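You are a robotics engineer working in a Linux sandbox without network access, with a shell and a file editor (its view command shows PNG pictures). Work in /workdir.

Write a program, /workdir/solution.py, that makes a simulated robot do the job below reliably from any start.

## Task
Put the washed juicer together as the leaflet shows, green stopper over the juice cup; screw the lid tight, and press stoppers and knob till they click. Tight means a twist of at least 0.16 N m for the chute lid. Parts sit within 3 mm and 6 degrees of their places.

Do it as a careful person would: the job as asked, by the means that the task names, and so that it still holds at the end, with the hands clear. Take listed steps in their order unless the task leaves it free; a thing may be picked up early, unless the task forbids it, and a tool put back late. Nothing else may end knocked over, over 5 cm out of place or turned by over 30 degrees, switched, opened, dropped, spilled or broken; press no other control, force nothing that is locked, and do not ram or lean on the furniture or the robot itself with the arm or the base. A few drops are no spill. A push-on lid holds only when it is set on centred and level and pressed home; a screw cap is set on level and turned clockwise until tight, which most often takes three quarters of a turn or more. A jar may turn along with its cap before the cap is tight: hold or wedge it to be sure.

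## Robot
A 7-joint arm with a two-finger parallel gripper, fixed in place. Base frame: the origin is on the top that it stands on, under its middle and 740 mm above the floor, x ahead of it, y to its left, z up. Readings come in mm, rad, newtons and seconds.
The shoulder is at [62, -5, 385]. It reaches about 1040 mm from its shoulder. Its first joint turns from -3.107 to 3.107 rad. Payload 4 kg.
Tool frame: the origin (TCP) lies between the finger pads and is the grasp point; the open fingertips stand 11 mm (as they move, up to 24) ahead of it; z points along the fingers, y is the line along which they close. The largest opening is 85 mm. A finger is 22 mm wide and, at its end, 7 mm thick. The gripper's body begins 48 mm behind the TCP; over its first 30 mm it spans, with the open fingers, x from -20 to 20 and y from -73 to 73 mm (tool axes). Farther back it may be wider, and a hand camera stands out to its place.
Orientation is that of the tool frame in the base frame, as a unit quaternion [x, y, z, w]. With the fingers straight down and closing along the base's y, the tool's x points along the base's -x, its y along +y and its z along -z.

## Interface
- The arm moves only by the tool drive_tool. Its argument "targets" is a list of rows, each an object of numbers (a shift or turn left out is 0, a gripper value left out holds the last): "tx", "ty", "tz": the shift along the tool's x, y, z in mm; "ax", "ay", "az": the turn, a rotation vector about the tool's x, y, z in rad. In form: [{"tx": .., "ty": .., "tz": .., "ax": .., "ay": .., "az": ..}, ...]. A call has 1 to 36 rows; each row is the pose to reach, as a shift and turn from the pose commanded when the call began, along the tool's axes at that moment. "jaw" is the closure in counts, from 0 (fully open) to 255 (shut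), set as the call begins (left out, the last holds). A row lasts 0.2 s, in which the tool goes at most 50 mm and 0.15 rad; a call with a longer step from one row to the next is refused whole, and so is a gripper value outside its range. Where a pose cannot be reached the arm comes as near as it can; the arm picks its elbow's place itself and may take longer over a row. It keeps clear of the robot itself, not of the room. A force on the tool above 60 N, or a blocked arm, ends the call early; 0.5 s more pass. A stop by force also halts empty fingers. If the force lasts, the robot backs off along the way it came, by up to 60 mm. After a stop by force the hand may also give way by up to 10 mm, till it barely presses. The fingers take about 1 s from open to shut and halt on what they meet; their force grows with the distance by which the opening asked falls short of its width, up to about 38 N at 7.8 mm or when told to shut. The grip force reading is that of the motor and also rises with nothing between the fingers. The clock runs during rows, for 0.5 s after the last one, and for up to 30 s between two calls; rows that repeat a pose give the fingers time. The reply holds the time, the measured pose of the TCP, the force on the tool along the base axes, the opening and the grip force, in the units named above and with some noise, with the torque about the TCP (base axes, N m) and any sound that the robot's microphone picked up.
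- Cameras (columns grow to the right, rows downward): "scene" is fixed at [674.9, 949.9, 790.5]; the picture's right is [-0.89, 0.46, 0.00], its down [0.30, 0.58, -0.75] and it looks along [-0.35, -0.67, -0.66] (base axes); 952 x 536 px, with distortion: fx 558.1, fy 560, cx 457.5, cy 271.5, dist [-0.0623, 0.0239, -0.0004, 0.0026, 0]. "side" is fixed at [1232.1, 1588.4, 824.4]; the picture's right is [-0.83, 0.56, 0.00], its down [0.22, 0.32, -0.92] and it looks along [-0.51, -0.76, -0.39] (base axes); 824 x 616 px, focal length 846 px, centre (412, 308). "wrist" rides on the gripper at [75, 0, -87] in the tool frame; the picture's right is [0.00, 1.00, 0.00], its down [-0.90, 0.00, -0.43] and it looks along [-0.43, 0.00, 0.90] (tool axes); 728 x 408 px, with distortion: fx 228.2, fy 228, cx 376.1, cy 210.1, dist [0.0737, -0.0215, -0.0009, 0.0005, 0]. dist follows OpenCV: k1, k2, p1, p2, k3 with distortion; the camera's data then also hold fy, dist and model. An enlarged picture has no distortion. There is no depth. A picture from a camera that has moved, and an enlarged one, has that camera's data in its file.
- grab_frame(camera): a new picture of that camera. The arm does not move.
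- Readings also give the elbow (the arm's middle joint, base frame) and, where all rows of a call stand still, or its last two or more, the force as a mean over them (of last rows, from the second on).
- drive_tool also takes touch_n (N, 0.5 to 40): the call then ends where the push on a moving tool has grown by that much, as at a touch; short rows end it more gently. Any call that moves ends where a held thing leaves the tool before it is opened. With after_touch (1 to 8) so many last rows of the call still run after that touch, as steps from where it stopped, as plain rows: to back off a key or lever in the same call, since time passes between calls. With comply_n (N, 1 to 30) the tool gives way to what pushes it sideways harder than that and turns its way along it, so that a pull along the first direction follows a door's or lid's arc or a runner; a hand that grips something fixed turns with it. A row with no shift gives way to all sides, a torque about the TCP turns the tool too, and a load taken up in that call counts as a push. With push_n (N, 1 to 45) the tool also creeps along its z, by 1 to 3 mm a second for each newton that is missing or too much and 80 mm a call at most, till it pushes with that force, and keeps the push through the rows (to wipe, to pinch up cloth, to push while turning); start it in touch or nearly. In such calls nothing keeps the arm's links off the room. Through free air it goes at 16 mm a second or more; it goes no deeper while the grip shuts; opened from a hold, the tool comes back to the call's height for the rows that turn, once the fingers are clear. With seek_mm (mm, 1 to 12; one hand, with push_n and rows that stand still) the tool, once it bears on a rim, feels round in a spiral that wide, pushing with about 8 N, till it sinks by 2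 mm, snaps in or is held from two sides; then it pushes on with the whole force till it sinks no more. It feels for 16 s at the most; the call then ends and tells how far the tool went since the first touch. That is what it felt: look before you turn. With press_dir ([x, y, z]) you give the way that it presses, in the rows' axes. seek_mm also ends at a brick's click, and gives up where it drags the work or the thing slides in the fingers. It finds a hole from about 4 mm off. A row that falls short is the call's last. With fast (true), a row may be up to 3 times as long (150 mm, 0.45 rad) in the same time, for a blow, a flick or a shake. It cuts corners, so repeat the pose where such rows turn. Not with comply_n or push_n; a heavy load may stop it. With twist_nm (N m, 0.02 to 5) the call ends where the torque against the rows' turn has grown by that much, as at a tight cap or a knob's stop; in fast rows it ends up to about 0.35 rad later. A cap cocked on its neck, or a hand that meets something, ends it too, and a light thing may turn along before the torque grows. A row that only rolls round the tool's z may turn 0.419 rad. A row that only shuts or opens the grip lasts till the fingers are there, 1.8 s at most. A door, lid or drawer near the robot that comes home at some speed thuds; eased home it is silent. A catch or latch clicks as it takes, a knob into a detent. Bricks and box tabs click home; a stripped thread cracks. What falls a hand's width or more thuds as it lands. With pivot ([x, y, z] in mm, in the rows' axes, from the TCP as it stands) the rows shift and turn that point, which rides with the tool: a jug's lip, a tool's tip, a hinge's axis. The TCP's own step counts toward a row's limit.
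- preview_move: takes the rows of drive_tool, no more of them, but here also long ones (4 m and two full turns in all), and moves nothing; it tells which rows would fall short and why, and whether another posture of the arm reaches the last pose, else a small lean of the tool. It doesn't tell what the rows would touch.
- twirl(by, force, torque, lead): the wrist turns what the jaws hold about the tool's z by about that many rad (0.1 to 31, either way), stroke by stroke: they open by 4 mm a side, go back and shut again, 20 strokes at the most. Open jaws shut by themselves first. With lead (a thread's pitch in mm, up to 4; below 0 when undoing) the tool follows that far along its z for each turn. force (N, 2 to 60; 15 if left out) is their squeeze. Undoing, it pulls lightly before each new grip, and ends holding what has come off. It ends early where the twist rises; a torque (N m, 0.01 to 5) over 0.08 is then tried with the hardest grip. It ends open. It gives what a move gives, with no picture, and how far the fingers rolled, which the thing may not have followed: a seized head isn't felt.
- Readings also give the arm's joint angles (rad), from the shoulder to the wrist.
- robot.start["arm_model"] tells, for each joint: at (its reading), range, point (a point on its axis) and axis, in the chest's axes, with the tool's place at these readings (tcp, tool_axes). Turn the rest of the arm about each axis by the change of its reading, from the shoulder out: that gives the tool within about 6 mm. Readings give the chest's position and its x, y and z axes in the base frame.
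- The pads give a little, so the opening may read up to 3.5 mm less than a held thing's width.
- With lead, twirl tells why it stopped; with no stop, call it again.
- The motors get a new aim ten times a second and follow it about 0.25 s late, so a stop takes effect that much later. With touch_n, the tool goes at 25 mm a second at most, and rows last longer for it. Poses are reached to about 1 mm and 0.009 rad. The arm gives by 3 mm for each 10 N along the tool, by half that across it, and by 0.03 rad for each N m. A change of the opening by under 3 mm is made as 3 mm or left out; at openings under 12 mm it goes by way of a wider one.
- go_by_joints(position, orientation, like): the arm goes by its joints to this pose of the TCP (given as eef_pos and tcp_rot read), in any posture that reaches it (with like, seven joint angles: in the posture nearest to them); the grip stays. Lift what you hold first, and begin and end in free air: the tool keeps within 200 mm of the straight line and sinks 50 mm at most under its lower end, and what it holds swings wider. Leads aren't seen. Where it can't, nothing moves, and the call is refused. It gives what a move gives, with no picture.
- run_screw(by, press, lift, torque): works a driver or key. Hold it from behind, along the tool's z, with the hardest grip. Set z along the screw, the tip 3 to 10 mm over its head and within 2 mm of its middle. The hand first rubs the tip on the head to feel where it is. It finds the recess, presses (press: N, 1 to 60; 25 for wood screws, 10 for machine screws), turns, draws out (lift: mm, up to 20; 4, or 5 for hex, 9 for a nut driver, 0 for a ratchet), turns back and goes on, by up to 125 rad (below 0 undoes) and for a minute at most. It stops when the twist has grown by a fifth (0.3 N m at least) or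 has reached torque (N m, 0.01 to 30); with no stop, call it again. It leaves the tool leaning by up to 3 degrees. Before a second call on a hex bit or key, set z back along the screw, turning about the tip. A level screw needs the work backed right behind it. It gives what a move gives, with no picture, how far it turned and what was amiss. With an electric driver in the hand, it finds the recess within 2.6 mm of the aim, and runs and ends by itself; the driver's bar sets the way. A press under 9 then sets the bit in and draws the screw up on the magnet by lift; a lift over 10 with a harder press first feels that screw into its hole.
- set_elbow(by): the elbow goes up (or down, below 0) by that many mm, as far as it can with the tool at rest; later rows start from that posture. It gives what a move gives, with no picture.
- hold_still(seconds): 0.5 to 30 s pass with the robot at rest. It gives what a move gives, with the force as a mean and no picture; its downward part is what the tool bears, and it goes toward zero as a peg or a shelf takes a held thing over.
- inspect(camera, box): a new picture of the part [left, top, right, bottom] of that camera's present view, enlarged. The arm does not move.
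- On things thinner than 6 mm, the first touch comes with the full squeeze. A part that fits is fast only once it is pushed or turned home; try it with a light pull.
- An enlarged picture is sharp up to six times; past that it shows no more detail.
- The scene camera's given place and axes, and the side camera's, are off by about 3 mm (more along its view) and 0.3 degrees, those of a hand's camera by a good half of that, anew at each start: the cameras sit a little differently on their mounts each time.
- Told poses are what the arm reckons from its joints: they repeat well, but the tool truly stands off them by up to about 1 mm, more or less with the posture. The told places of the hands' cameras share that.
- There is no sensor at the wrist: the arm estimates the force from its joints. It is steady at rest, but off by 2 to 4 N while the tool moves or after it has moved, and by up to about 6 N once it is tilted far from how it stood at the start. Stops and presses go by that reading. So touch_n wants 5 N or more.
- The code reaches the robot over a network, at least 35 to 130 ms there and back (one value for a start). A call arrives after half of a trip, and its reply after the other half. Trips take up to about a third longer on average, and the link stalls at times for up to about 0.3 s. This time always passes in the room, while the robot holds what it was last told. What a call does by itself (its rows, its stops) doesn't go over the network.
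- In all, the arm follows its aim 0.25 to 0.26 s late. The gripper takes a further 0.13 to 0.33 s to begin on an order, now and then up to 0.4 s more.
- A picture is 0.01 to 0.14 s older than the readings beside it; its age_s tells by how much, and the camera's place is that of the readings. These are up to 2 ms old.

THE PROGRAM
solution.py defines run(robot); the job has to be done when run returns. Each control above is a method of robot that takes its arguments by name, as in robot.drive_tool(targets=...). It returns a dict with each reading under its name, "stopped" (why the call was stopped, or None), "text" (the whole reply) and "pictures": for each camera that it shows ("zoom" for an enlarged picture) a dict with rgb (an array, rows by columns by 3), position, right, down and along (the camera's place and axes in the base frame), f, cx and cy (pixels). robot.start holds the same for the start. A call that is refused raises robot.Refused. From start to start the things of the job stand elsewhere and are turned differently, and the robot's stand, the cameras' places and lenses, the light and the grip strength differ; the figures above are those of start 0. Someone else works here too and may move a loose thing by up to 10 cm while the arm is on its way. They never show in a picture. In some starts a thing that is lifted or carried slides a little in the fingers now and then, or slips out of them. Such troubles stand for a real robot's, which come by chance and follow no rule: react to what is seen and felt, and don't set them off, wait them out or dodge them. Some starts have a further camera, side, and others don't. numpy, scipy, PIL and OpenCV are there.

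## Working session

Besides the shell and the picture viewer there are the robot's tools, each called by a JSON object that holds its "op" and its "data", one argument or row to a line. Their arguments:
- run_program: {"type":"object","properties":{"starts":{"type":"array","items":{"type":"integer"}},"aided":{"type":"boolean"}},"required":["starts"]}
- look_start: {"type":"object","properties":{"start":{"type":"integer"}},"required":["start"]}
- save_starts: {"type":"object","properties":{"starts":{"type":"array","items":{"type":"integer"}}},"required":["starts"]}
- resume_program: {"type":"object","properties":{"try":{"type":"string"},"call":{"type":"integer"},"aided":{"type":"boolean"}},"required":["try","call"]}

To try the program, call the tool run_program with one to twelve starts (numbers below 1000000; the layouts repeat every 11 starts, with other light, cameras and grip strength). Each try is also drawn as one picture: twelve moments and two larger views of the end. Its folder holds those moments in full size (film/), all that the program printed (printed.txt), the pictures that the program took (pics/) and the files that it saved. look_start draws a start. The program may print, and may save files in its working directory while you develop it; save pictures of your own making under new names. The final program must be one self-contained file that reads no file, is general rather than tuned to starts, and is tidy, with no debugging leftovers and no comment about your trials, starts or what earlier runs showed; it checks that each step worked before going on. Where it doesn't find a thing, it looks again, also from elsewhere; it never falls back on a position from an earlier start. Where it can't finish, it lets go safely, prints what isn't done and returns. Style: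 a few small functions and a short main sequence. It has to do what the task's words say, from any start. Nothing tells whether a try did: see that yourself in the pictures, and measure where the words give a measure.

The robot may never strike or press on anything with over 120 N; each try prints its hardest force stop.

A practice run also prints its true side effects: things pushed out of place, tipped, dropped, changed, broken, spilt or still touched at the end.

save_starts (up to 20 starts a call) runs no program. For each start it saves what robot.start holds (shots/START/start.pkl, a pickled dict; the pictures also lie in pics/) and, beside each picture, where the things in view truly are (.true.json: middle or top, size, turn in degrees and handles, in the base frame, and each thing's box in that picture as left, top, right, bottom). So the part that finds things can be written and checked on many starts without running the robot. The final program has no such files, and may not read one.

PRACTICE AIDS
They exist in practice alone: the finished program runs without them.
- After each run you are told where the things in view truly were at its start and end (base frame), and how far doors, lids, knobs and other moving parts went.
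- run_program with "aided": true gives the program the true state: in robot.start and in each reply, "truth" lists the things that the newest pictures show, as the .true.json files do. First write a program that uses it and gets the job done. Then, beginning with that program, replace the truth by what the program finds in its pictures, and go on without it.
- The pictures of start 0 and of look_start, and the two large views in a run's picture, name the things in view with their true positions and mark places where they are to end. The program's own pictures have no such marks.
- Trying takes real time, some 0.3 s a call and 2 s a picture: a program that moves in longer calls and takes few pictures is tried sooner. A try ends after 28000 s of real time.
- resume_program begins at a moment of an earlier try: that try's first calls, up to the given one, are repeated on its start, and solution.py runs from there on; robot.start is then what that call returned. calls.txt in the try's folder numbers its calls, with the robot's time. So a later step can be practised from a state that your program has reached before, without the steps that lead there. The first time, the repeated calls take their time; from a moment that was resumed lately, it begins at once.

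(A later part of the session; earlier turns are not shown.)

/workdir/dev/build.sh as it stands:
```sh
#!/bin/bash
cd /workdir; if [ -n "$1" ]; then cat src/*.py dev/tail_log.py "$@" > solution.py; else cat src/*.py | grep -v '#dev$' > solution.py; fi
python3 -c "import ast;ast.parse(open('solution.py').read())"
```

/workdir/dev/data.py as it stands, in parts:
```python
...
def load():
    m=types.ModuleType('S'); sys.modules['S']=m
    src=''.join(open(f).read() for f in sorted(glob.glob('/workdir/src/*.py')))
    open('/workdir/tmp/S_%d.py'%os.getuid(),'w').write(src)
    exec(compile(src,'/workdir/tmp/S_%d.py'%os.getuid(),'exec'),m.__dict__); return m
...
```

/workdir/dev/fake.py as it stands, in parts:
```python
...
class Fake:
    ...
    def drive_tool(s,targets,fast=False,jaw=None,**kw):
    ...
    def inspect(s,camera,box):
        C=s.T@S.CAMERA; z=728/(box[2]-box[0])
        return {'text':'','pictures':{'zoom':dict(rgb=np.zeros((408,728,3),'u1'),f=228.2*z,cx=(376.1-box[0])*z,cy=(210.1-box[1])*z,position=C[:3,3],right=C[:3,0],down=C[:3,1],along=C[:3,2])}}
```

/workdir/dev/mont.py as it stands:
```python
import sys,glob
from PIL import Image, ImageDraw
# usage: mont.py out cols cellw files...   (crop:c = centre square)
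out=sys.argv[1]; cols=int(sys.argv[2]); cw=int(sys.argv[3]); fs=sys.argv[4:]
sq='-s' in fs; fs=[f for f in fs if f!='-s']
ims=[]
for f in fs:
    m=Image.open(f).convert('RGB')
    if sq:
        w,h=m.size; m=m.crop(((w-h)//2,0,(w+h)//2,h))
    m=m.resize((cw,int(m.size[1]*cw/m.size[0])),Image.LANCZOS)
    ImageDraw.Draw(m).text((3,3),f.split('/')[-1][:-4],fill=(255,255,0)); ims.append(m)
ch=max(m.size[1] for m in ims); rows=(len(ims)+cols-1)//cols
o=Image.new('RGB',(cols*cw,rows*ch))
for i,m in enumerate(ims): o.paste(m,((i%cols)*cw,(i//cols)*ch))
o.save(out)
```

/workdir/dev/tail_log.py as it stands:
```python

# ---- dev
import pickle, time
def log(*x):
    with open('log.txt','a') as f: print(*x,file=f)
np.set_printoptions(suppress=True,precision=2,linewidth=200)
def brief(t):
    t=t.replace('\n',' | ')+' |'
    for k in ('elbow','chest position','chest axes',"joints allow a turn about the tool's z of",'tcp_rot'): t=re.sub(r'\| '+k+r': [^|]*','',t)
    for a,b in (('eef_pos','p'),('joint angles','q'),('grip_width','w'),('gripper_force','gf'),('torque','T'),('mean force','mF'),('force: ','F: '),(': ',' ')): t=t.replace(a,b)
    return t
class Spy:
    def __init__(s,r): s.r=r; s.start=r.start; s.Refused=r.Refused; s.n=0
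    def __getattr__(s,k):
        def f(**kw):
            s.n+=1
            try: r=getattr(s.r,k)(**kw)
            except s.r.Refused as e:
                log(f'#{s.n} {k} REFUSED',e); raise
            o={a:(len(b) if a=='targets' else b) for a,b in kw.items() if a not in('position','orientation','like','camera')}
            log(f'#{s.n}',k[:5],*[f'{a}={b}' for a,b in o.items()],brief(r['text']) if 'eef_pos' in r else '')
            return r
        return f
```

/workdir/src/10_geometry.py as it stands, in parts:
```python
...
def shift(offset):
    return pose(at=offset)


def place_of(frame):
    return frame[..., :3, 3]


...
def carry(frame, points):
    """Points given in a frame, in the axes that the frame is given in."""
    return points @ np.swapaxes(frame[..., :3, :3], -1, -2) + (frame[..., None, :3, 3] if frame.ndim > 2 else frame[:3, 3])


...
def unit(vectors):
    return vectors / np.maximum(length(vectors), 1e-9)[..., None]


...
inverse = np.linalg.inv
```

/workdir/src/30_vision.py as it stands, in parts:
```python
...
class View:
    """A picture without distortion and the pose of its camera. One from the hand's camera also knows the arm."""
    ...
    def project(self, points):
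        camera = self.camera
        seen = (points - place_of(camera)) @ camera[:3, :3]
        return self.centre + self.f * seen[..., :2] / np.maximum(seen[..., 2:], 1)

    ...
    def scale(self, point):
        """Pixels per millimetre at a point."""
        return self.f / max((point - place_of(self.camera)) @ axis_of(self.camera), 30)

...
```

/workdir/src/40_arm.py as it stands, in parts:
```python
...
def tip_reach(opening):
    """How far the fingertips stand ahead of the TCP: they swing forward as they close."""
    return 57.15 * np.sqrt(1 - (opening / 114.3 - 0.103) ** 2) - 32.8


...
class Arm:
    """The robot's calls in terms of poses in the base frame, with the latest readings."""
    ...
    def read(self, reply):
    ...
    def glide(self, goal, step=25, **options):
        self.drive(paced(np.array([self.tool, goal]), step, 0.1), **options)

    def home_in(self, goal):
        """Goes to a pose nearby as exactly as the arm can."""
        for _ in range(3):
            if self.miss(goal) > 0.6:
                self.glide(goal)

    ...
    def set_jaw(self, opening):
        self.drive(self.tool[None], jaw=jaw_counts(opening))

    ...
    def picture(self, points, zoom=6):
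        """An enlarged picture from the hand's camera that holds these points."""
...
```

View /workdir/pics/leaf.png

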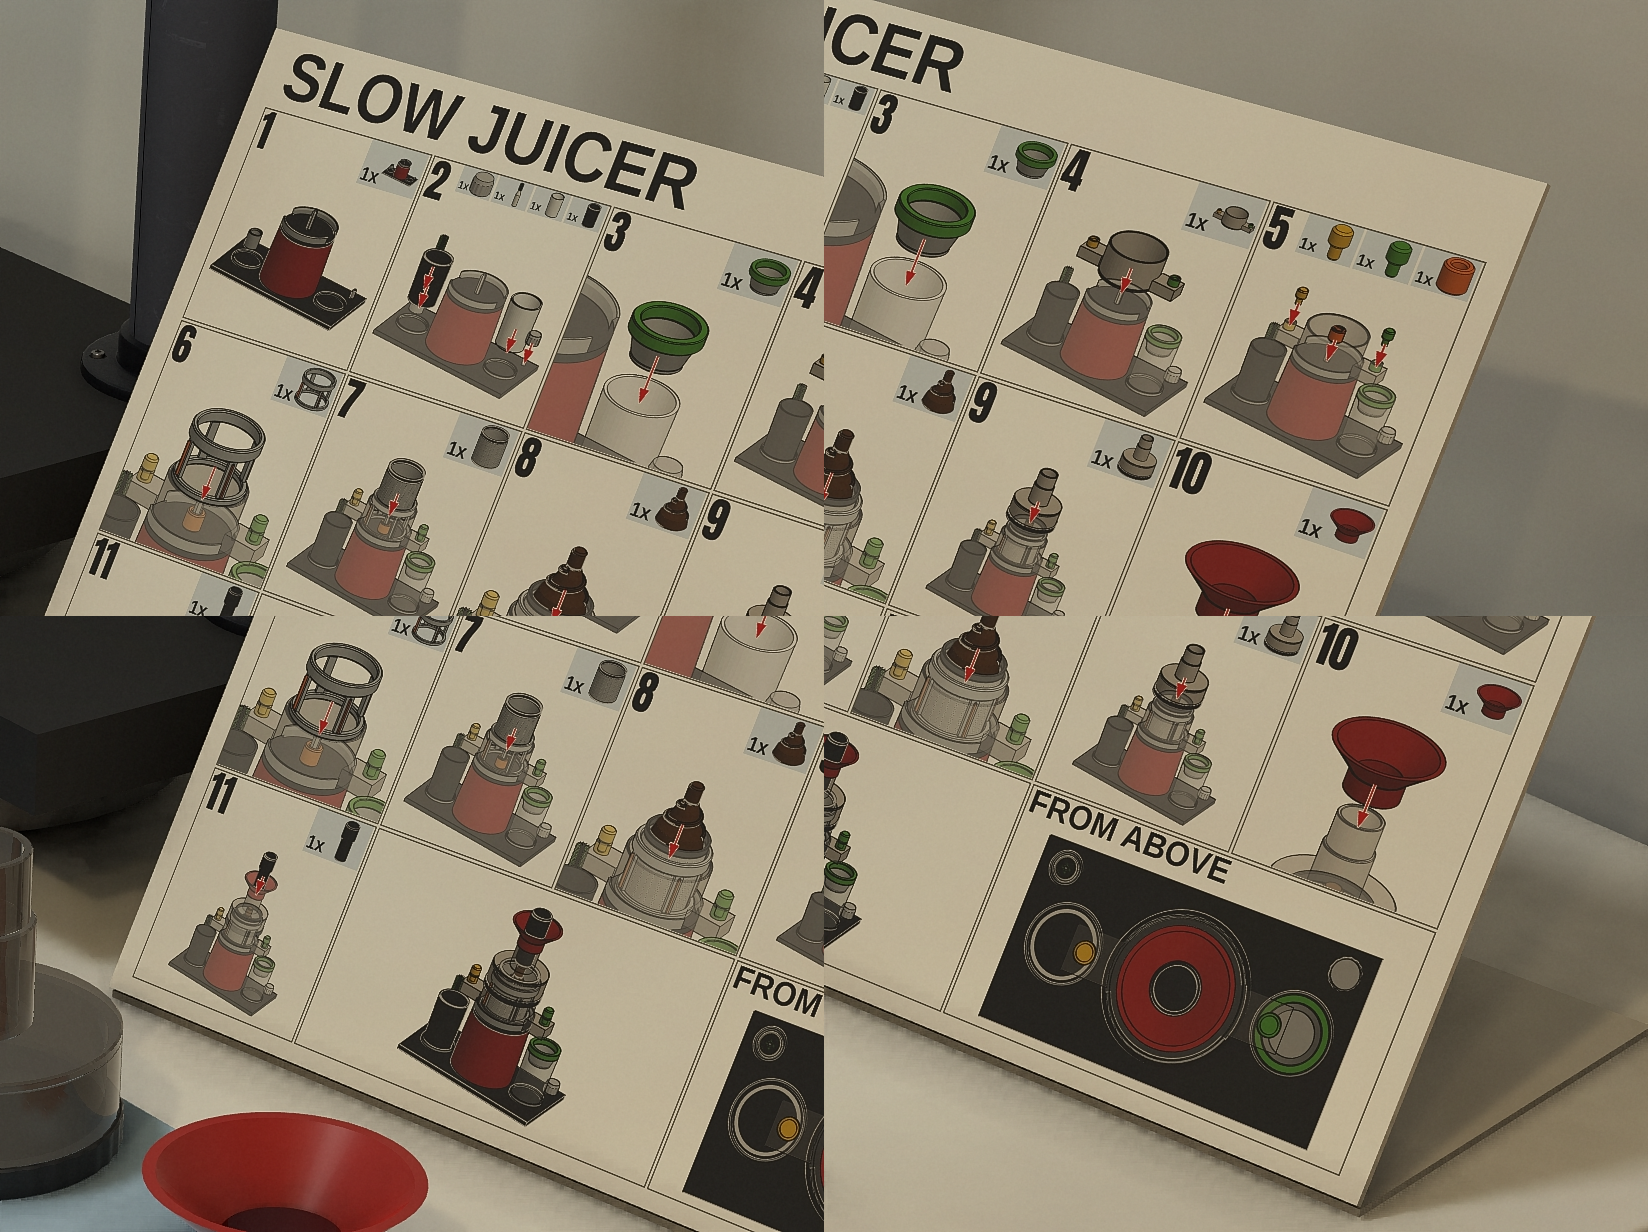

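```bash
cd /workdir; python3 - <<'EOF'
p='dev/tail_log.py'; s=open(p).read()
s=s.replace("s.Refused=r.Refused; s.n=0","""s.Refused=r.Refused; s.n=0
    def resumed(s):
        s.start=dict(s.start); s.start.update({k:v for k,v in s.r.hold_still(seconds=.5).items() if k!='pictures'}); s.start['pictures']=s.r.grab_frame(camera='wrist')['pictures']; return s""")
s+='''def outside(robot,point,half=60,camera='scene'):
    p=robot.grab_frame(camera=camera)['pictures'][camera]; v=View(p); c=v.project(np.array(point,float)); h=half*v.scale(np.array(point,float))
    k=p['rgb'].shape[1]/p['rgb'].shape[0]
    return robot.inspect(camera=camera,box=[int(c[0]-h*k),int(c[1]-h),int(c[0]+h*k),int(c[1]+h)])
'''
open(p,'w').write(s)
EOF
cat > dev/t_x.py <<'EOF'
def run(robot):
    r=Spy(robot).resumed(); arm=Arm(r)
    arm.glide(shift(-Z*22)@arm.tool)
    for i in range(16):
        r_=r.drive_tool(targets=[dict(tz=1.0)]*3); arm.read(r_)
        if i in (3,8,13): 
            outside(r,[353,-74,160],70); outside(r,[353,-74,160],70,'side')
            arm.picture(np.array([[296,-132,164],[353,-74,160],[410,-17,170],[280,-150,130]]))
    arm.glide(shift(Z*40)@arm.tool)
EOF
dev/build.sh dev/t_x.py
```

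```text
(no output)
```

{"op": "resume_program", "data": {
  "try": "009_start15",
  "call": 259
}}

```text
start 15: the program ran to its end; ended at 417 s after 35 calls; force stops 0; side effects: none; picture: runs/011_start15/film.png
truly, at the start (base frame, mm): clear juice cup middle [575.0, 73.0, 55.0], turned 66.0 degrees; black pulp cup middle [219.0, -510.0, 55.0], turned -56.0 degrees; green froth sieve middle [727.0, 224.0, 25.0], turned 56.0 degrees; juicer drum middle [57.0, -272.0, 40.0], turned -133.0 degrees; orange shaft seal middle [656.0, -118.0, 11.0], turned 45.0 degrees; grey wiper frame middle [100.0, -417.0, 45.0], turned -130.0 degrees; mesh strainer middle [225.0, -358.0, 52.0], turned 62.0 degrees; brown auger middle [598.0, -47.0, 48.0], turned 148.0 degrees; red hopper middle [602.0, 240.0, 32.0], turned 132.0 degrees; black pusher middle [655.0, 8.0, 59.0], turned -154.0 degrees; mesh brush middle [731.0, 106.0, 61.0], turned 45.0 degrees; green juice stopper middle [312.0, -377.0, 21.0], turned 175.0 degrees; yellow pulp stopper middle [354.0, -253.0, 21.0], turned -110.0 degrees; chute lid middle [477.0, 158.0, 68.0], turned 133.0 degrees; speed knob middle [503.0, -225.0, 22.0], turned 11.0 degrees; juicer motor base middle [353.0, -74.0, 88.0], turned 45.0 degrees
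truly, at the end (base frame, mm): clear juice cup middle [424.0, -4.0, 63.0], turned 113.0 degrees; black pulp cup middle [282.0, -146.0, 63.0], turned -68.0 degrees; green froth sieve middle [423.0, -4.0, 100.0], turned -135.0 degrees; juicer drum middle [352.0, -75.0, 155.0], turned 46.0 degrees; orange shaft seal middle [656.0, -118.0, 11.0], turned 45.0 degrees; grey wiper frame middle [101.0, -417.0, 45.0], turned -130.0 degrees; mesh strainer middle [225.0, -358.0, 52.0], turned 62.0 degrees; brown auger middle [598.0, -47.0, 48.0], turned 148.0 degrees; red hopper middle [602.0, 240.0, 32.0], turned 132.0 degrees; black pusher middle [656.0, 8.0, 59.0], turned -154.0 degrees; mesh brush middle [197.0, -59.0, 22.0], turned 5.0 degrees; green juice stopper middle [311.0, -375.0, 21.0], turned 125.0 degrees; yellow pulp stopper middle [296.0, -133.0, 164.0], turned -74.0 degrees; chute lid middle [477.0, 159.0, 68.0], turned 133.0 degrees; speed knob middle [400.0, 51.0, 32.0], turned 56.0 degrees; juicer motor base middle [353.0, -74.0, 88.0], turned 45.0 degrees
```

```bash
cd /workdir; grep drive runs/011_start15/log.txt | sed 's/| w .*\]//;s/| F [^|]*//' | cut -c1-200; python3 dev/mont.py pics/a.png 3 520 $(ls runs/011_start15/pics/*zoom.png | tail -9)
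```

```text
#1 drive targets=1 t 392.7 | p [294.6, -132.7, 202.6] | T [0.18, -0.12, 0.19]  |
#2 drive targets=3 t 394.0 | p [294.5, -132.6, 201.8] | mF [-1.63, -2.13, 1.65] | T [0.22, -0.22, 0.2]  |
#3 drive targets=3 t 395.2 | p [294.8, -132.6, 201.2] | mF [-1.01, -2.27, 2.25] | T [0.23, -0.22, 0.2]  |
#4 drive targets=3 t 396.4 | p [294.9, -132.7, 201.0] | mF [-1.16, -2.09, 3.77] | T [0.23, -0.21, 0.2]  |
#5 drive targets=3 t 397.7 | p [294.8, -132.7, 200.3] | mF [-1.35, -2.28, 5.01] | T [0.2, -0.12, 0.18]  |
#11 drive targets=3 t 399.8 | p [294.6, -132.9, 199.7] | mF [-1.27, -2.19, 5.28] | T [0.18, -0.11, 0.18]  |
#12 drive targets=3 t 401.0 | p [294.5, -132.7, 199.4] | mF [-1.47, -3.59, 5.9] | T [0.17, -0.11, 0.15]  |
#13 drive targets=3 t 402.2 | p [295.0, -132.6, 197.9] | mF [-1.91, -3.86, 6.04] | T [0.18, -0.13, 0.15]  |
#14 drive targets=3 t 403.5 | p [294.7, -133.1, 197.4] | mF [-1.74, -3.11, 5.65] | T [0.15, -0.09, 0.17]  |
#15 drive targets=3 t 404.8 | p [294.0, -132.6, 195.5] | mF [-2.03, -3.19, 5.91] | T [0.21, -0.15, 0.15]  |
#21 drive targets=3 t 406.8 | p [294.5, -132.7, 194.6] | mF [-2.55, -2.65, 5.48] | T [0.16, -0.23, 0.18]  |
#22 drive targets=3 t 408.1 | p [294.1, -133.1, 193.6] | mF [-2.08, -3.15, 5.3] | T [0.14, -0.14, 0.17]  |
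#23 drive targets=3 t 409.3 | p [294.3, -132.4, 192.4] | mF [-1.56, -2.8, 5.75] | T [0.08, -0.1, 0.14]  |
#24 drive targets=3 t 410.5 | p [294.3, -133.1, 191.6] | mF [-1.86, -2.41, 7.16] | T [0.01, -0.05, 0.15]  |
#25 drive targets=3 t 411.8 | p [294.3, -132.9, 191.4] | mF [-1.17, -3.27, 9.07] | T [0.01, 0.05, 0.12]  |
#31 drive targets=3 t 413.9 | p [294.9, -133.4, 190.9] | mF [-1.03, -3.33, 9.49] | T [-0.01, 0.13, 0.12]  |
#32 drive targets=3 t 415.1 | p [294.7, -134.1, 190.1] | mF [-1.79, -3.87, 11.15] | T [-0.13, 0.14, 0.15]  |
#33 drive targets=2 t 416.9 | p [295.8, -133.1, 226.8] | T [-0.21, -0.23, 0.07]  |
```

View /workdir/pics/a.png

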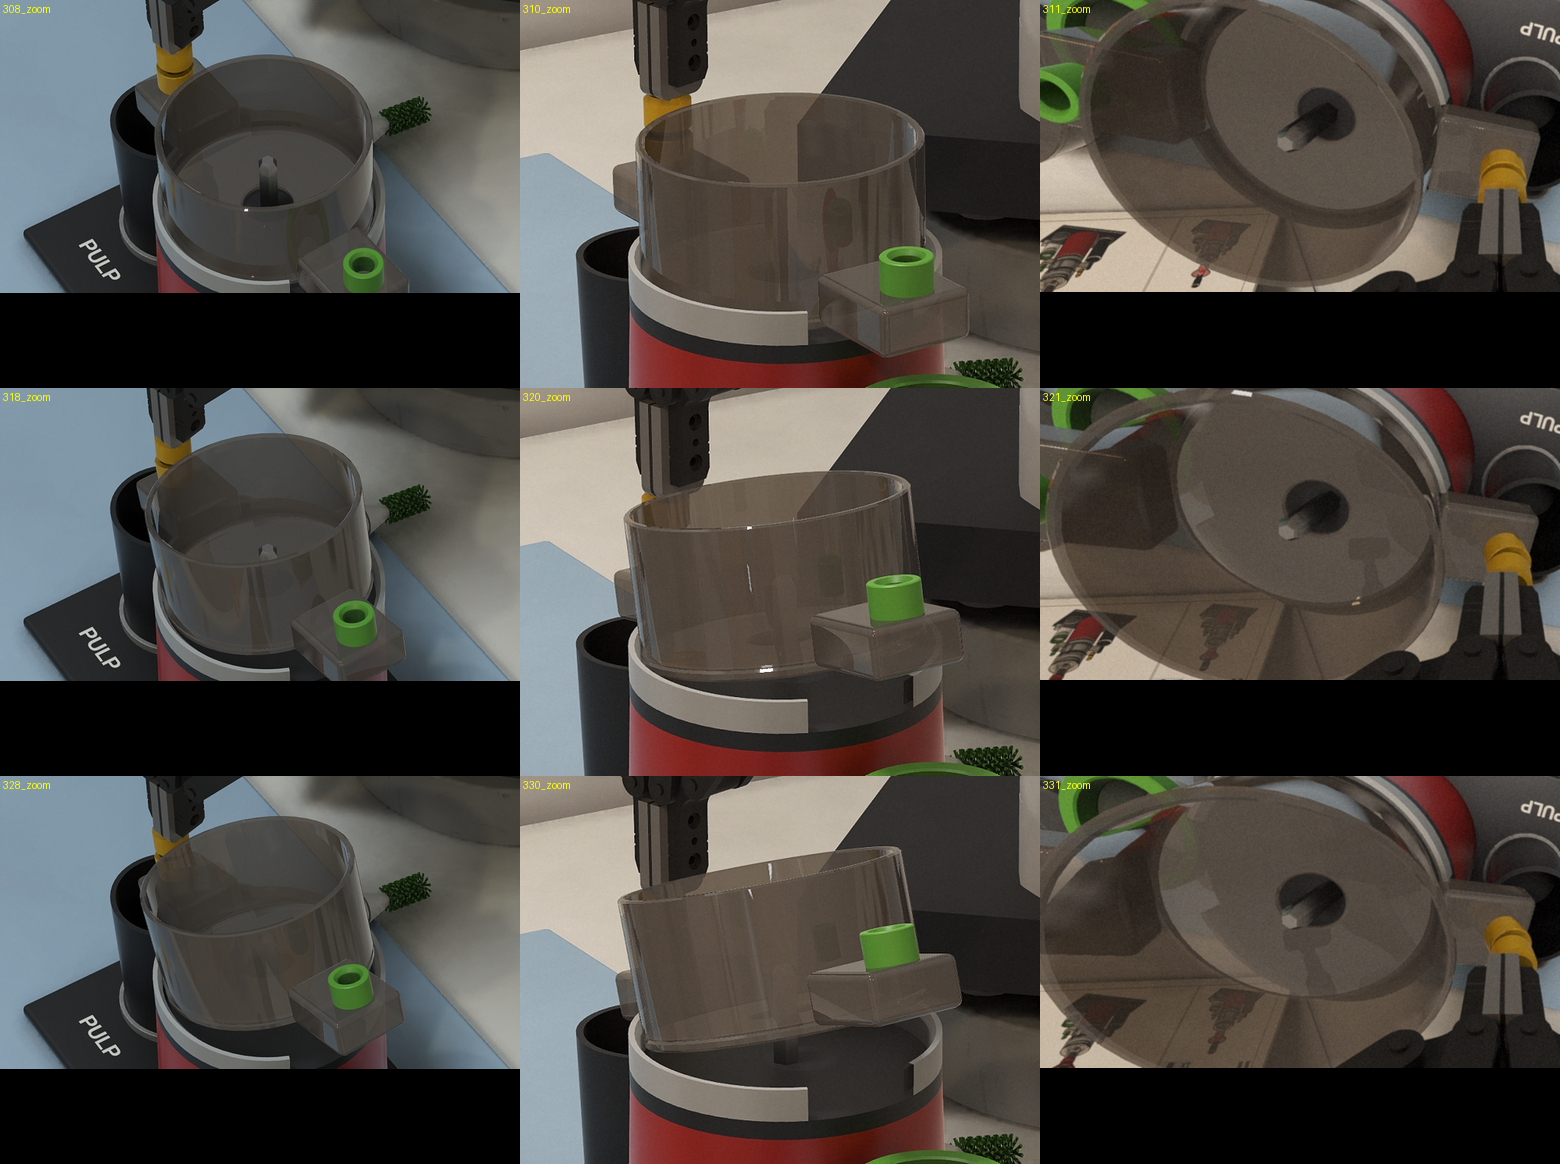

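```bash
cd /workdir; cat > dev/t_x.py <<'EOF'
def run(robot):
    r=Spy(robot).resumed(); arm=Arm(r)
    st=pickle.load(open('/workdir/runs/009_start15/state_drum.pkl','rb')); arm.camera_error=st['error']; arm.gains=st['gains']
    drum=st['frames']['base']@shift((0,0,114.2))
    span=80.;phi=np.arccos((81**2+50.4**2-(span+7)**2)/(2*81*50.4))
    B=carry(drum,np.array([-81,0,48.5])); A=carry(drum,np.array([-50.4*np.cos(phi),-50.4*np.sin(phi),56.0]))
    y=unit(A-B); z=unit(-Z+y*y[2]); 
    if y@arm.tool[:3,1]<0: y=-y
    T=np.eye(4); T[:3,:3]=np.c_[np.cross(y,z),y,z]; T[:3,3]=(A+B)/2-z*tip_reach(span)
    arm.glide(shift(Z*30)@arm.tool); arm.set_jaw(span); arm.glide(shift(Z*25)@T); arm.home_in(shift(Z*25)@T); arm.glide(shift(Z*4)@T)
    log('T',place_of(T)); d=inverse(arm.tool)[:3,:3]@-Z
    for i in range(16):
        r_=r.drive_tool(targets=[dict(tx=d[0],ty=d[1],tz=d[2])]*3); arm.read(r_)
        if i in (3,8,15) or 'heard' in arm.text: 
            outside(r,[330,-94,160],70); outside(r,[330,-94,160],70,'side')
            if 'heard' in arm.text: break
    arm.glide(shift(Z*40)@arm.tool)
EOF
dev/build.sh dev/t_x.py
```

```text
(no output)
```

{"op": "resume_program", "data": {
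  "try": "009_start15",
  "call": 259
}}

```text
start 15: the program ran to its end; ended at 425 s after 38 calls; force stops 0; side effects: none; picture: runs/012_start15/film.png
truly, at the start (base frame, mm): clear juice cup middle [575.0, 73.0, 55.0], turned 66.0 degrees; black pulp cup middle [219.0, -510.0, 55.0], turned -56.0 degrees; green froth sieve middle [727.0, 224.0, 25.0], turned 56.0 degrees; juicer drum middle [57.0, -272.0, 40.0], turned -133.0 degrees; orange shaft seal middle [656.0, -118.0, 11.0], turned 45.0 degrees; grey wiper frame middle [100.0, -417.0, 45.0], turned -130.0 degrees; mesh strainer middle [225.0, -358.0, 52.0], turned 62.0 degrees; brown auger middle [598.0, -47.0, 48.0], turned 148.0 degrees; red hopper middle [602.0, 240.0, 32.0], turned 132.0 degrees; black pusher middle [655.0, 8.0, 59.0], turned -154.0 degrees; mesh brush middle [731.0, 106.0, 61.0], turned 45.0 degrees; green juice stopper middle [312.0, -377.0, 21.0], turned 175.0 degrees; yellow pulp stopper middle [354.0, -253.0, 21.0], turned -110.0 degrees; chute lid middle [477.0, 158.0, 68.0], turned 133.0 degrees; speed knob middle [503.0, -225.0, 22.0], turned 11.0 degrees; juicer motor base middle [353.0, -74.0, 88.0], turned 45.0 degrees
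truly, at the end (base frame, mm): clear juice cup middle [424.0, -4.0, 63.0], turned 113.0 degrees; black pulp cup middle [282.0, -146.0, 63.0], turned -68.0 degrees; green froth sieve middle [423.0, -4.0, 100.0], turned -135.0 degrees; juicer drum middle [352.0, -75.0, 155.0], turned 46.0 degrees; orange shaft seal middle [656.0, -118.0, 11.0], turned 45.0 degrees; grey wiper frame middle [101.0, -417.0, 45.0], turned -130.0 degrees; mesh strainer middle [225.0, -358.0, 52.0], turned 62.0 degrees; brown auger middle [598.0, -47.0, 48.0], turned 148.0 degrees; red hopper middle [602.0, 240.0, 32.0], turned 132.0 degrees; black pusher middle [656.0, 8.0, 59.0], turned -154.0 degrees; mesh brush middle [197.0, -59.0, 22.0], turned 5.0 degrees; green juice stopper middle [311.0, -376.0, 21.0], turned 125.0 degrees; yellow pulp stopper middle [296.0, -134.0, 164.0], turned -82.0 degrees; chute lid middle [477.0, 158.0, 68.0], turned 133.0 degrees; speed knob middle [400.0, 51.0, 32.0], turned 56.0 degrees; juicer motor base middle [353.0, -74.0, 88.0], turned 45.0 degrees
```

```bash
cd /workdir; grep -e drive -e '^T' runs/012_start15/log.txt | sed 's/| gf [^]]*\]//;s/| F [^|]*//' | cut -c1-200; python3 dev/mont.py pics/a.png 3 500 $(ls runs/012_start15/pics/*zoom.png | tail -6)
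```

```text
#1 drive targets=2 t 392.9 | p [294.6, -132.5, 254.7] | T [-0.1, -0.18, 0.01] | w 0.0  |
#2 drive targets=1 jaw=15 t 395.0 | p [294.8, -132.6, 254.7] | mF [-0.95, 0.25, -0.94] | T [-0.12, -0.09, 0.03] | w 80.1  |
#3 drive targets=10 t 397.6 | p [337.1, -124.3, 217.2] | T [-0.22, -0.21, 0.15] | w 80.1  |
#4 drive targets=1 t 398.4 | p [337.3, -124.3, 216.1] | T [-0.25, -0.08, 0.16] | w 80.1  |
#5 drive targets=1 t 399.3 | p [337.2, -124.2, 216.0] | T [-0.24, -0.08, 0.15] | w 80.1  |
#6 drive targets=1 t 400.1 | p [337.2, -123.9, 217.2] | T [-0.18, -0.09, 0.11] | w 80.1  |
#7 drive targets=1 t 401.0 | p [336.7, -125.2, 194.7] | T [-0.14, -0.02, 0.1] | w 80.1  |
T [ 337.09 -124.39  191.45]
#8 drive targets=3 t 402.2 | p [336.5, -125.2, 193.8] | mF [-0.55, -0.18, 2.35] | T [-0.11, 0.04, 0.14] | w 80.1  |
#9 drive targets=3 t 403.4 | p [336.5, -125.2, 193.8] | mF [-0.55, -0.16, 2.15] | T [-0.1, 0.04, 0.13] | w 80.1  |
#10 drive targets=3 t 404.7 | p [336.7, -125.4, 193.3] | mF [-0.73, 0.11, 4.54] | T [-0.18, 0.12, 0.11] | w 80.4  |
#11 drive targets=3 t 405.9 | p [336.4, -125.5, 192.4] | mF [-1.18, 0.12, 6.04] | T [-0.25, 0.23, 0.1] | w 80.9  |
#16 drive targets=3 t 407.8 | p [336.4, -125.7, 192.1] | mF [-0.91, 0.68, 7.92] | T [-0.22, 0.21, 0.08] | w 80.9  |
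#17 drive targets=3 t 409.1 | p [336.5, -125.4, 191.9] | mF [-1.33, -0.48, 10.34] | T [-0.21, 0.24, 0.08] | w 81.5  |
#18 drive targets=3 t 410.3 | p [336.5, -125.8, 191.8] | mF [-1.47, 0.53, 11.03] | T [-0.16, 0.2, 0.07] | w 81.5  |
#19 drive targets=3 t 411.7 | p [336.5, -125.6, 191.5] | mF [-1.76, -0.16, 13.14] | T [-0.2, 0.26, 0.09] | w 82.0  |
#20 drive targets=3 t 412.9 | p [336.5, -125.8, 190.9] | mF [-2.38, 0.36, 15.91] | T [-0.19, 0.27, 0.1] | w 82.9  |
#25 drive targets=3 t 415.4 | p [336.7, -125.4, 190.5] | mF [-3.1, 0.67, 18.19] | T [-0.2, 0.18, 0.09] | w 84.0  |
#26 drive targets=3 t 416.6 | p [336.8, -125.6, 190.4] | mF [-3.25, 1.62, 18.57] | T [-0.16, 0.11, 0.08] | w 84.0  |
#27 drive targets=3 t 417.9 | p [337.0, -125.1, 190.0] | mF [-3.25, 1.25, 20.29] | T [-0.17, 0.07, 0.09] | w 84.8  |
#28 drive targets=3 t 419.1 | p [337.4, -125.6, 189.4] | mF [-3.29, 2.29, 22.41] | T [-0.16, 0.05, 0.08] | w 85.1  |
#29 drive targets=3 t 420.3 | p [337.0, -125.2, 189.3] | mF [-2.55, 2.36, 22.99] | T [-0.23, 0.0, 0.09] | w 85.7  |
#30 drive targets=3 t 421.5 | p [340.2, -125.3, 188.5] | mF [0.23, 2.93, 21.39] | T [0.04, -0.46, 0.18] | w 85.7  |
#31 drive targets=3 t 422.8 | p [340.5, -125.0, 188.1] | mF [1.79, 3.27, 21.47] | T [0.04, -0.46, 0.19] | w 86.0  |
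#36 drive targets=2 t 424.6 | p [336.7, -125.2, 219.1] | T [-0.15, -0.05, 0.03] | w 80.4  |
```

View /workdir/pics/a.png

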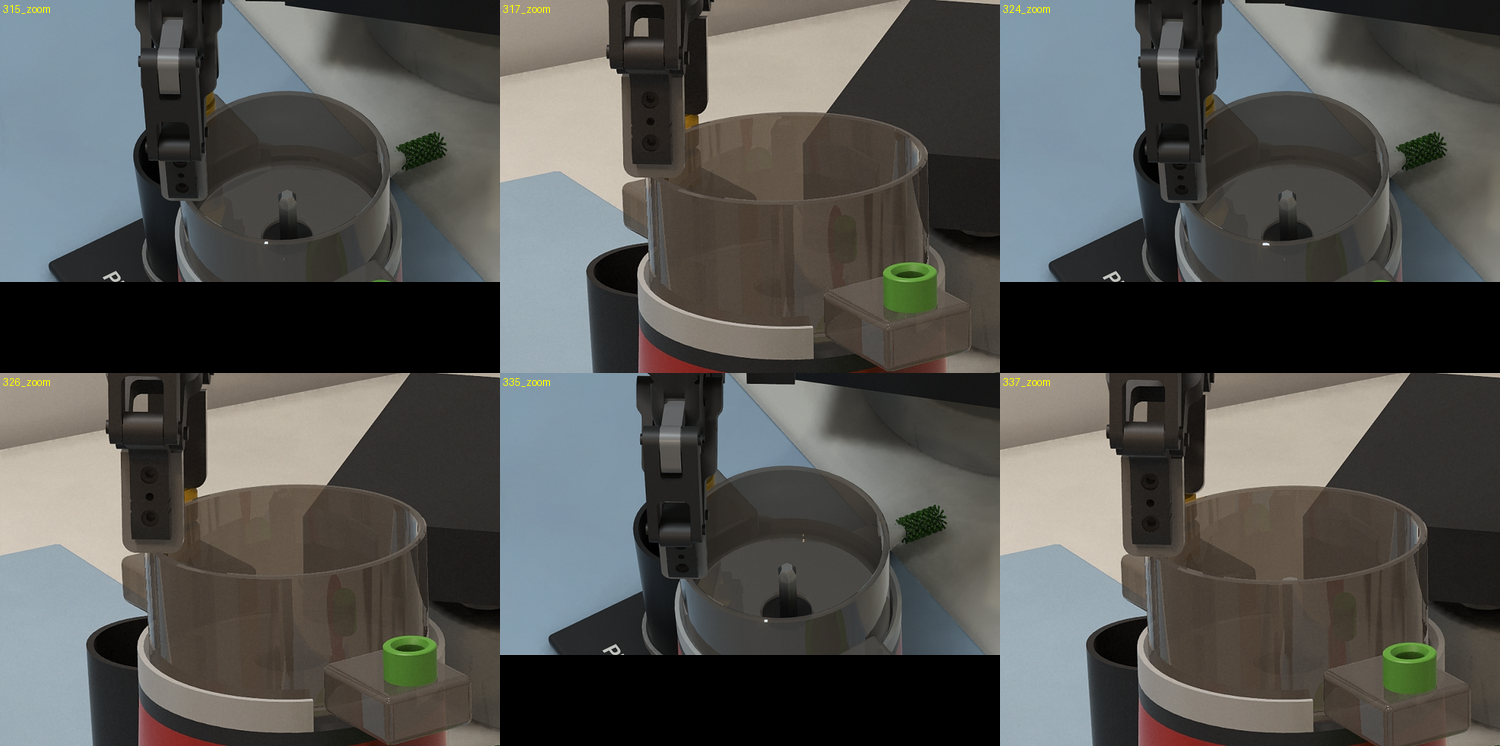

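```bash
cd /workdir; cat > dev/t_x.py <<'EOF'
def run(robot):
    r=Spy(robot).resumed(); arm=Arm(r)
    st=pickle.load(open('/workdir/runs/009_start15/state_drum.pkl','rb')); arm.camera_error=st['error']; arm.gains=st['gains']
    drum=st['frames']['base']@shift((0,0,115.5))
    span=85.;phi=np.arccos((81**2+50.4**2-(span+9)**2)/(2*81*50.4))
    B=carry(drum,np.array([-81,0,48.5])); A=carry(drum,np.array([-50.4*np.cos(phi),-50.4*np.sin(phi),57.0]))
    y=unit(A-B); z=unit(-Z+y*y[2]); 
    if y@arm.tool[:3,1]<0: y=-y
    T=np.eye(4); T[:3,:3]=np.c_[np.cross(y,z),y,z]; T[:3,3]=(A+B)/2-z*tip_reach(span)
    arm.glide(shift(Z*30)@arm.tool); arm.set_jaw(span); arm.glide(shift(Z*25)@T); arm.home_in(shift(Z*6)@T)
    log('T',place_of(T)); d=2*inverse(arm.tool)[:3,:3]@-Z
    c=B+[0,0,-5]
    for i in range(16):
        r_=r.drive_tool(targets=[dict(tx=d[0],ty=d[1],tz=d[2])]*3); arm.read(r_)
        if i in (1,7,12) or 'heard' in arm.text: 
            arm.picture(c+30*np.vstack([np.eye(3),-np.eye(3)]))
            if 'heard' in arm.text: break
        if arm.force[2]>45: break
    arm.picture(c+30*np.vstack([np.eye(3),-np.eye(3)]))
    arm.glide(shift(Z*40)@arm.tool)
EOF
dev/build.sh dev/t_x.py
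```

```text
(no output)
```

{"op": "resume_program", "data": {
  "try": "009_start15",
  "call": 259
}}

```text
start 15: the program ran to its end; ended at 418 s after 26 calls; force stops 0; side effects: none; picture: runs/013_start15/film.png
truly, at the start (base frame, mm): clear juice cup middle [575.0, 73.0, 55.0], turned 66.0 degrees; black pulp cup middle [219.0, -510.0, 55.0], turned -56.0 degrees; green froth sieve middle [727.0, 224.0, 25.0], turned 56.0 degrees; juicer drum middle [57.0, -272.0, 40.0], turned -133.0 degrees; orange shaft seal middle [656.0, -118.0, 11.0], turned 45.0 degrees; grey wiper frame middle [100.0, -417.0, 45.0], turned -130.0 degrees; mesh strainer middle [225.0, -358.0, 52.0], turned 62.0 degrees; brown auger middle [598.0, -47.0, 48.0], turned 148.0 degrees; red hopper middle [602.0, 240.0, 32.0], turned 132.0 degrees; black pusher middle [655.0, 8.0, 59.0], turned -154.0 degrees; mesh brush middle [731.0, 106.0, 61.0], turned 45.0 degrees; green juice stopper middle [312.0, -377.0, 21.0], turned 175.0 degrees; yellow pulp stopper middle [354.0, -253.0, 21.0], turned -110.0 degrees; chute lid middle [477.0, 158.0, 68.0], turned 133.0 degrees; speed knob middle [503.0, -225.0, 22.0], turned 11.0 degrees; juicer motor base middle [353.0, -74.0, 88.0], turned 45.0 degrees
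truly, at the end (base frame, mm): clear juice cup middle [424.0, -4.0, 63.0], turned 113.0 degrees; black pulp cup middle [282.0, -146.0, 63.0], turned -68.0 degrees; green froth sieve middle [423.0, -4.0, 100.0], turned -135.0 degrees; juicer drum middle [353.0, -75.0, 155.0], turned 47.0 degrees; orange shaft seal middle [656.0, -118.0, 11.0], turned 45.0 degrees; grey wiper frame middle [101.0, -417.0, 45.0], turned -130.0 degrees; mesh strainer middle [225.0, -358.0, 52.0], turned 62.0 degrees; brown auger middle [598.0, -47.0, 48.0], turned 148.0 degrees; red hopper middle [602.0, 240.0, 32.0], turned 132.0 degrees; black pusher middle [656.0, 8.0, 59.0], turned -154.0 degrees; mesh brush middle [197.0, -59.0, 22.0], turned 5.0 degrees; green juice stopper middle [311.0, -376.0, 21.0], turned 125.0 degrees; yellow pulp stopper middle [297.0, -134.0, 164.0], turned -74.0 degrees; chute lid middle [477.0, 158.0, 68.0], turned 133.0 degrees; speed knob middle [400.0, 51.0, 32.0], turned 56.0 degrees; juicer motor base middle [353.0, -74.0, 88.0], turned 45.0 degrees
```

```bash
cd /workdir; grep -e drive -e '^T' runs/013_start15/log.txt | sed 's/| gf [^]]*\]//;s/| F [^|]*//' | cut -c1-200; python3 dev/mont.py pics/a.png 4 400 $(ls runs/013_start15/pics/*zoom.png | tail -4)
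cat > dev/t_x.py <<'EOF'
def run(robot):
    r=Spy(robot).resumed(); arm=Arm(r)
    arm.glide(shift(-Z*23)@arm.tool)
    for i in range(20):
        arm.read(r.drive_tool(targets=[dict(tz=0.8)]*3))
        if 'heard' in arm.text: break
    r.hold_still(seconds=.5)
    arm.glide(shift(Z*40)@arm.tool)
EOF
dev/build.sh dev/t_x.py
```

```text
#1 drive targets=2 t 392.9 | p [294.9, -132.5, 254.9] | T [-0.04, -0.18, 0.01] | w 0.0  |
#2 drive targets=1 jaw=0 t 395.2 | p [295.1, -132.5, 254.6] | mF [-1.48, -0.42, -1.17] | T [-0.03, -0.18, 0.01] | w 85.1  |
#3 drive targets=10 t 397.8 | p [340.1, -122.0, 216.2] | T [-0.27, -0.23, 0.18] | w 85.1  |
#4 drive targets=1 t 398.6 | p [340.3, -122.5, 197.7] | T [-0.27, 0.01, 0.08] | w 85.1  |
#5 drive targets=1 t 399.5 | p [339.9, -121.3, 197.7] | T [-0.17, -0.06, 0.06] | w 85.1  |
#6 drive targets=1 t 400.3 | p [341.2, -121.8, 196.7] | T [-0.24, -0.15, 0.08] | w 85.1  |
T [ 340.3  -121.96  191.29]
#7 drive targets=3 t 401.6 | p [341.1, -121.9, 194.4] | mF [-0.94, 0.53, 0.53] | T [-0.2, -0.07, 0.04] | w 85.1  |
#8 drive targets=3 t 402.8 | p [341.1, -122.1, 193.5] | mF [-0.72, 0.83, 1.56] | T [-0.26, -0.03, 0.06] | w 85.1  |
#10 drive targets=3 t 404.2 | p [341.3, -122.1, 192.2] | mF [-0.6, 0.28, 3.18] | T [-0.16, 0.0, 0.08] | w 85.1  |
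#11 drive targets=3 t 405.4 | p [341.1, -122.6, 190.7] | mF [-1.28, 0.09, 6.71] | T [-0.2, 0.09, 0.09] | w 85.1  |
#12 drive targets=3 t 406.6 | p [341.5, -122.6, 190.2] | mF [-1.16, -0.28, 10.67] | T [-0.21, 0.09, 0.1] | w 86.0  |
#13 drive targets=3 t 407.9 | p [341.6, -122.6, 189.6] | mF [-0.51, 0.45, 13.38] | T [-0.18, 0.03, 0.1] | w 86.5  |
#14 drive targets=3 t 409.1 | p [341.7, -122.6, 189.1] | mF [-1.13, 1.3, 18.36] | T [-0.16, 0.02, 0.11] | w 86.5  |
#15 drive targets=3 t 410.3 | p [342.0, -122.4, 188.9] | mF [-1.54, 1.56, 21.29] | T [-0.14, 0.04, 0.11] | w 86.8  |
#17 drive targets=3 t 411.9 | p [342.1, -122.5, 188.8] | mF [-2.63, 1.86, 27.07] | T [-0.16, 0.08, 0.09] | w 86.8  |
#18 drive targets=3 t 413.1 | p [342.2, -122.6, 188.7] | mF [-3.58, 2.3, 32.41] | T [-0.14, 0.11, 0.08] | w 86.8  |
#19 drive targets=3 t 414.3 | p [342.3, -122.7, 188.6] | mF [-4.41, 2.85, 37.8] | T [-0.13, 0.16, 0.08] | w 86.8  |
#20 drive targets=3 t 415.6 | p [342.5, -122.9, 188.5] | mF [-5.1, 3.43, 42.83] | T [-0.12, 0.18, 0.07] | w 86.8  |
#21 drive targets=3 t 416.8 | p [342.3, -123.1, 188.4] | mF [-4.43, 4.1, 45.47] | T [-0.1, 0.14, 0.06] | w 86.8  |
#24 drive targets=2 t 418.2 | p [340.8, -122.1, 211.1] | T [-0.25, 0.06, -0.11] | w 85.1  |
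```

{"op": "resume_program", "data": {
  "try": "009_start13",
  "call": 40
}}

```text
start 13: the program ran to its end; ended at 77 s after 19 calls; force stops 0; side effects: none; picture: runs/014_start13/film.png
truly, at the start (base frame, mm): clear juice cup middle [518.0, 507.0, 55.0], turned -142.0 degrees; black pulp cup middle [430.0, -280.0, 55.0], turned -74.0 degrees; green froth sieve middle [366.0, 617.0, 21.0], turned -113.0 degrees; juicer drum middle [198.0, -188.0, 40.0], turned 100.0 degrees; orange shaft seal middle [482.0, 231.0, 22.0], turned -128.0 degrees; grey wiper frame middle [365.0, -142.0, 45.0], turned -178.0 degrees; mesh strainer middle [519.0, -82.0, 52.0], turned 36.0 degrees; brown auger middle [463.0, 351.0, 48.0], turned 5.0 degrees; red hopper middle [189.0, 514.0, 32.0], turned 84.0 degrees; black pusher middle [401.0, 499.0, 59.0], turned 92.0 degrees; mesh brush middle [442.0, 542.0, 61.0], turned 90.0 degrees; green juice stopper middle [335.0, -227.0, 21.0], turned 37.0 degrees; yellow pulp stopper middle [452.0, 184.0, 21.0], turned -177.0 degrees; chute lid middle [237.0, 377.0, 68.0], turned 90.0 degrees; speed knob middle [513.0, 43.0, 22.0], turned -56.0 degrees; leaflet middle [-41.0, 462.0, 133.0], turned 87.0 degrees
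truly, at the end (base frame, mm): clear juice cup middle [518.0, 507.0, 55.0], turned -142.0 degrees; black pulp cup middle [430.0, -280.0, 55.0], turned -74.0 degrees; green froth sieve middle [366.0, 617.0, 21.0], turned -113.0 degrees; juicer drum middle [198.0, -188.0, 40.0], turned 100.0 degrees; orange shaft seal middle [482.0, 231.0, 22.0], turned -128.0 degrees; grey wiper frame middle [365.0, -142.0, 45.0], turned -178.0 degrees; mesh strainer middle [519.0, -82.0, 52.0], turned 36.0 degrees; brown auger middle [463.0, 351.0, 48.0], turned 5.0 degrees; red hopper middle [189.0, 514.0, 32.0], turned 84.0 degrees; black pusher middle [401.0, 499.0, 59.0], turned 92.0 degrees; mesh brush middle [442.0, 542.0, 61.0], turned 90.0 degrees; green juice stopper middle [334.0, -225.0, 21.0], turned 123.0 degrees; yellow pulp stopper middle [452.0, 185.0, 21.0], turned 94.0 degrees; chute lid middle [237.0, 377.0, 68.0], turned 90.0 degrees; speed knob middle [247.0, 269.0, 32.0], turned -39.0 degrees; juicer motor base middle [302.0, 147.0, 88.0], turned 90.0 degrees
```

```bash
cd /workdir; grep -e drive -e hold runs/014_start13/log.txt | sed 's/| gf [^]]*\]//;s/| F [^|]*//;s/| T [^|]*//' | cut -c1-200
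```

```text
#1 drive targets=1 t 59.1 | p [248.0, 267.3, 69.2] | w 0.0  |
#2 drive targets=3 t 60.3 | p [247.4, 267.8, 68.3] | mF [1.67, 0.08, 0.42] | w 0.0  |
#3 drive targets=3 t 61.4 | p [247.5, 267.8, 68.4] | mF [1.85, -0.01, 0.65] | w 0.0  |
#4 drive targets=3 t 62.6 | p [247.5, 267.5, 67.4] | mF [1.0, 0.36, 0.69] | w 0.0  |
#5 drive targets=3 t 63.7 | p [247.3, 267.6, 66.5] | mF [1.25, -0.15, 0.29] | w 0.0  |
#6 drive targets=3 t 64.9 | p [247.4, 267.8, 66.1] | mF [1.26, -0.2, 1.35] | w 0.0  |
#7 drive targets=3 t 66.0 | p [247.4, 267.8, 66.0] | mF [1.17, -0.3, 2.58] | w 0.0  |
#8 drive targets=3 t 67.2 | p [247.4, 267.8, 66.0] | mF [1.0, -0.6, 5.22] | w 0.0  |
#9 drive targets=3 t 68.3 | p [247.7, 268.0, 66.0] | mF [0.85, -0.86, 7.4] | w 0.0  |
#10 drive targets=3 t 69.5 | p [247.7, 268.1, 66.0] | mF [0.9, -0.76, 7.72] | w 0.0  |
#11 drive targets=3 t 70.6 | p [247.8, 268.2, 66.0] | mF [0.66, -1.09, 10.32] | w 0.0  |
#12 drive targets=3 t 71.8 | p [247.8, 268.2, 65.9] | mF [1.48, -1.15, 12.68] | w 0.0  |
#13 drive targets=3 t 72.9 | p [248.0, 268.3, 65.8] | mF [0.5, -1.63, 14.87] | w 0.0  |
#14 drive targets=3 t 74.1 | p [247.9, 268.3, 65.8] | mF [1.15, -1.42, 15.26] | w 0.0  |
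#15 drive targets=3 t 75.2 | p [247.7, 268.1, 65.1] | mF [1.29, -1.1, 15.61] | w 0.0  | heard snap |
#16 hold_ seconds=0.5 t 76.3 | p [247.7, 268.1, 65.1] | mF [1.26, -1.09, 15.71] | w 0.0  |
#17 drive targets=2 t 77.2 | p [247.9, 267.6, 99.1] | w 0.0  |
```

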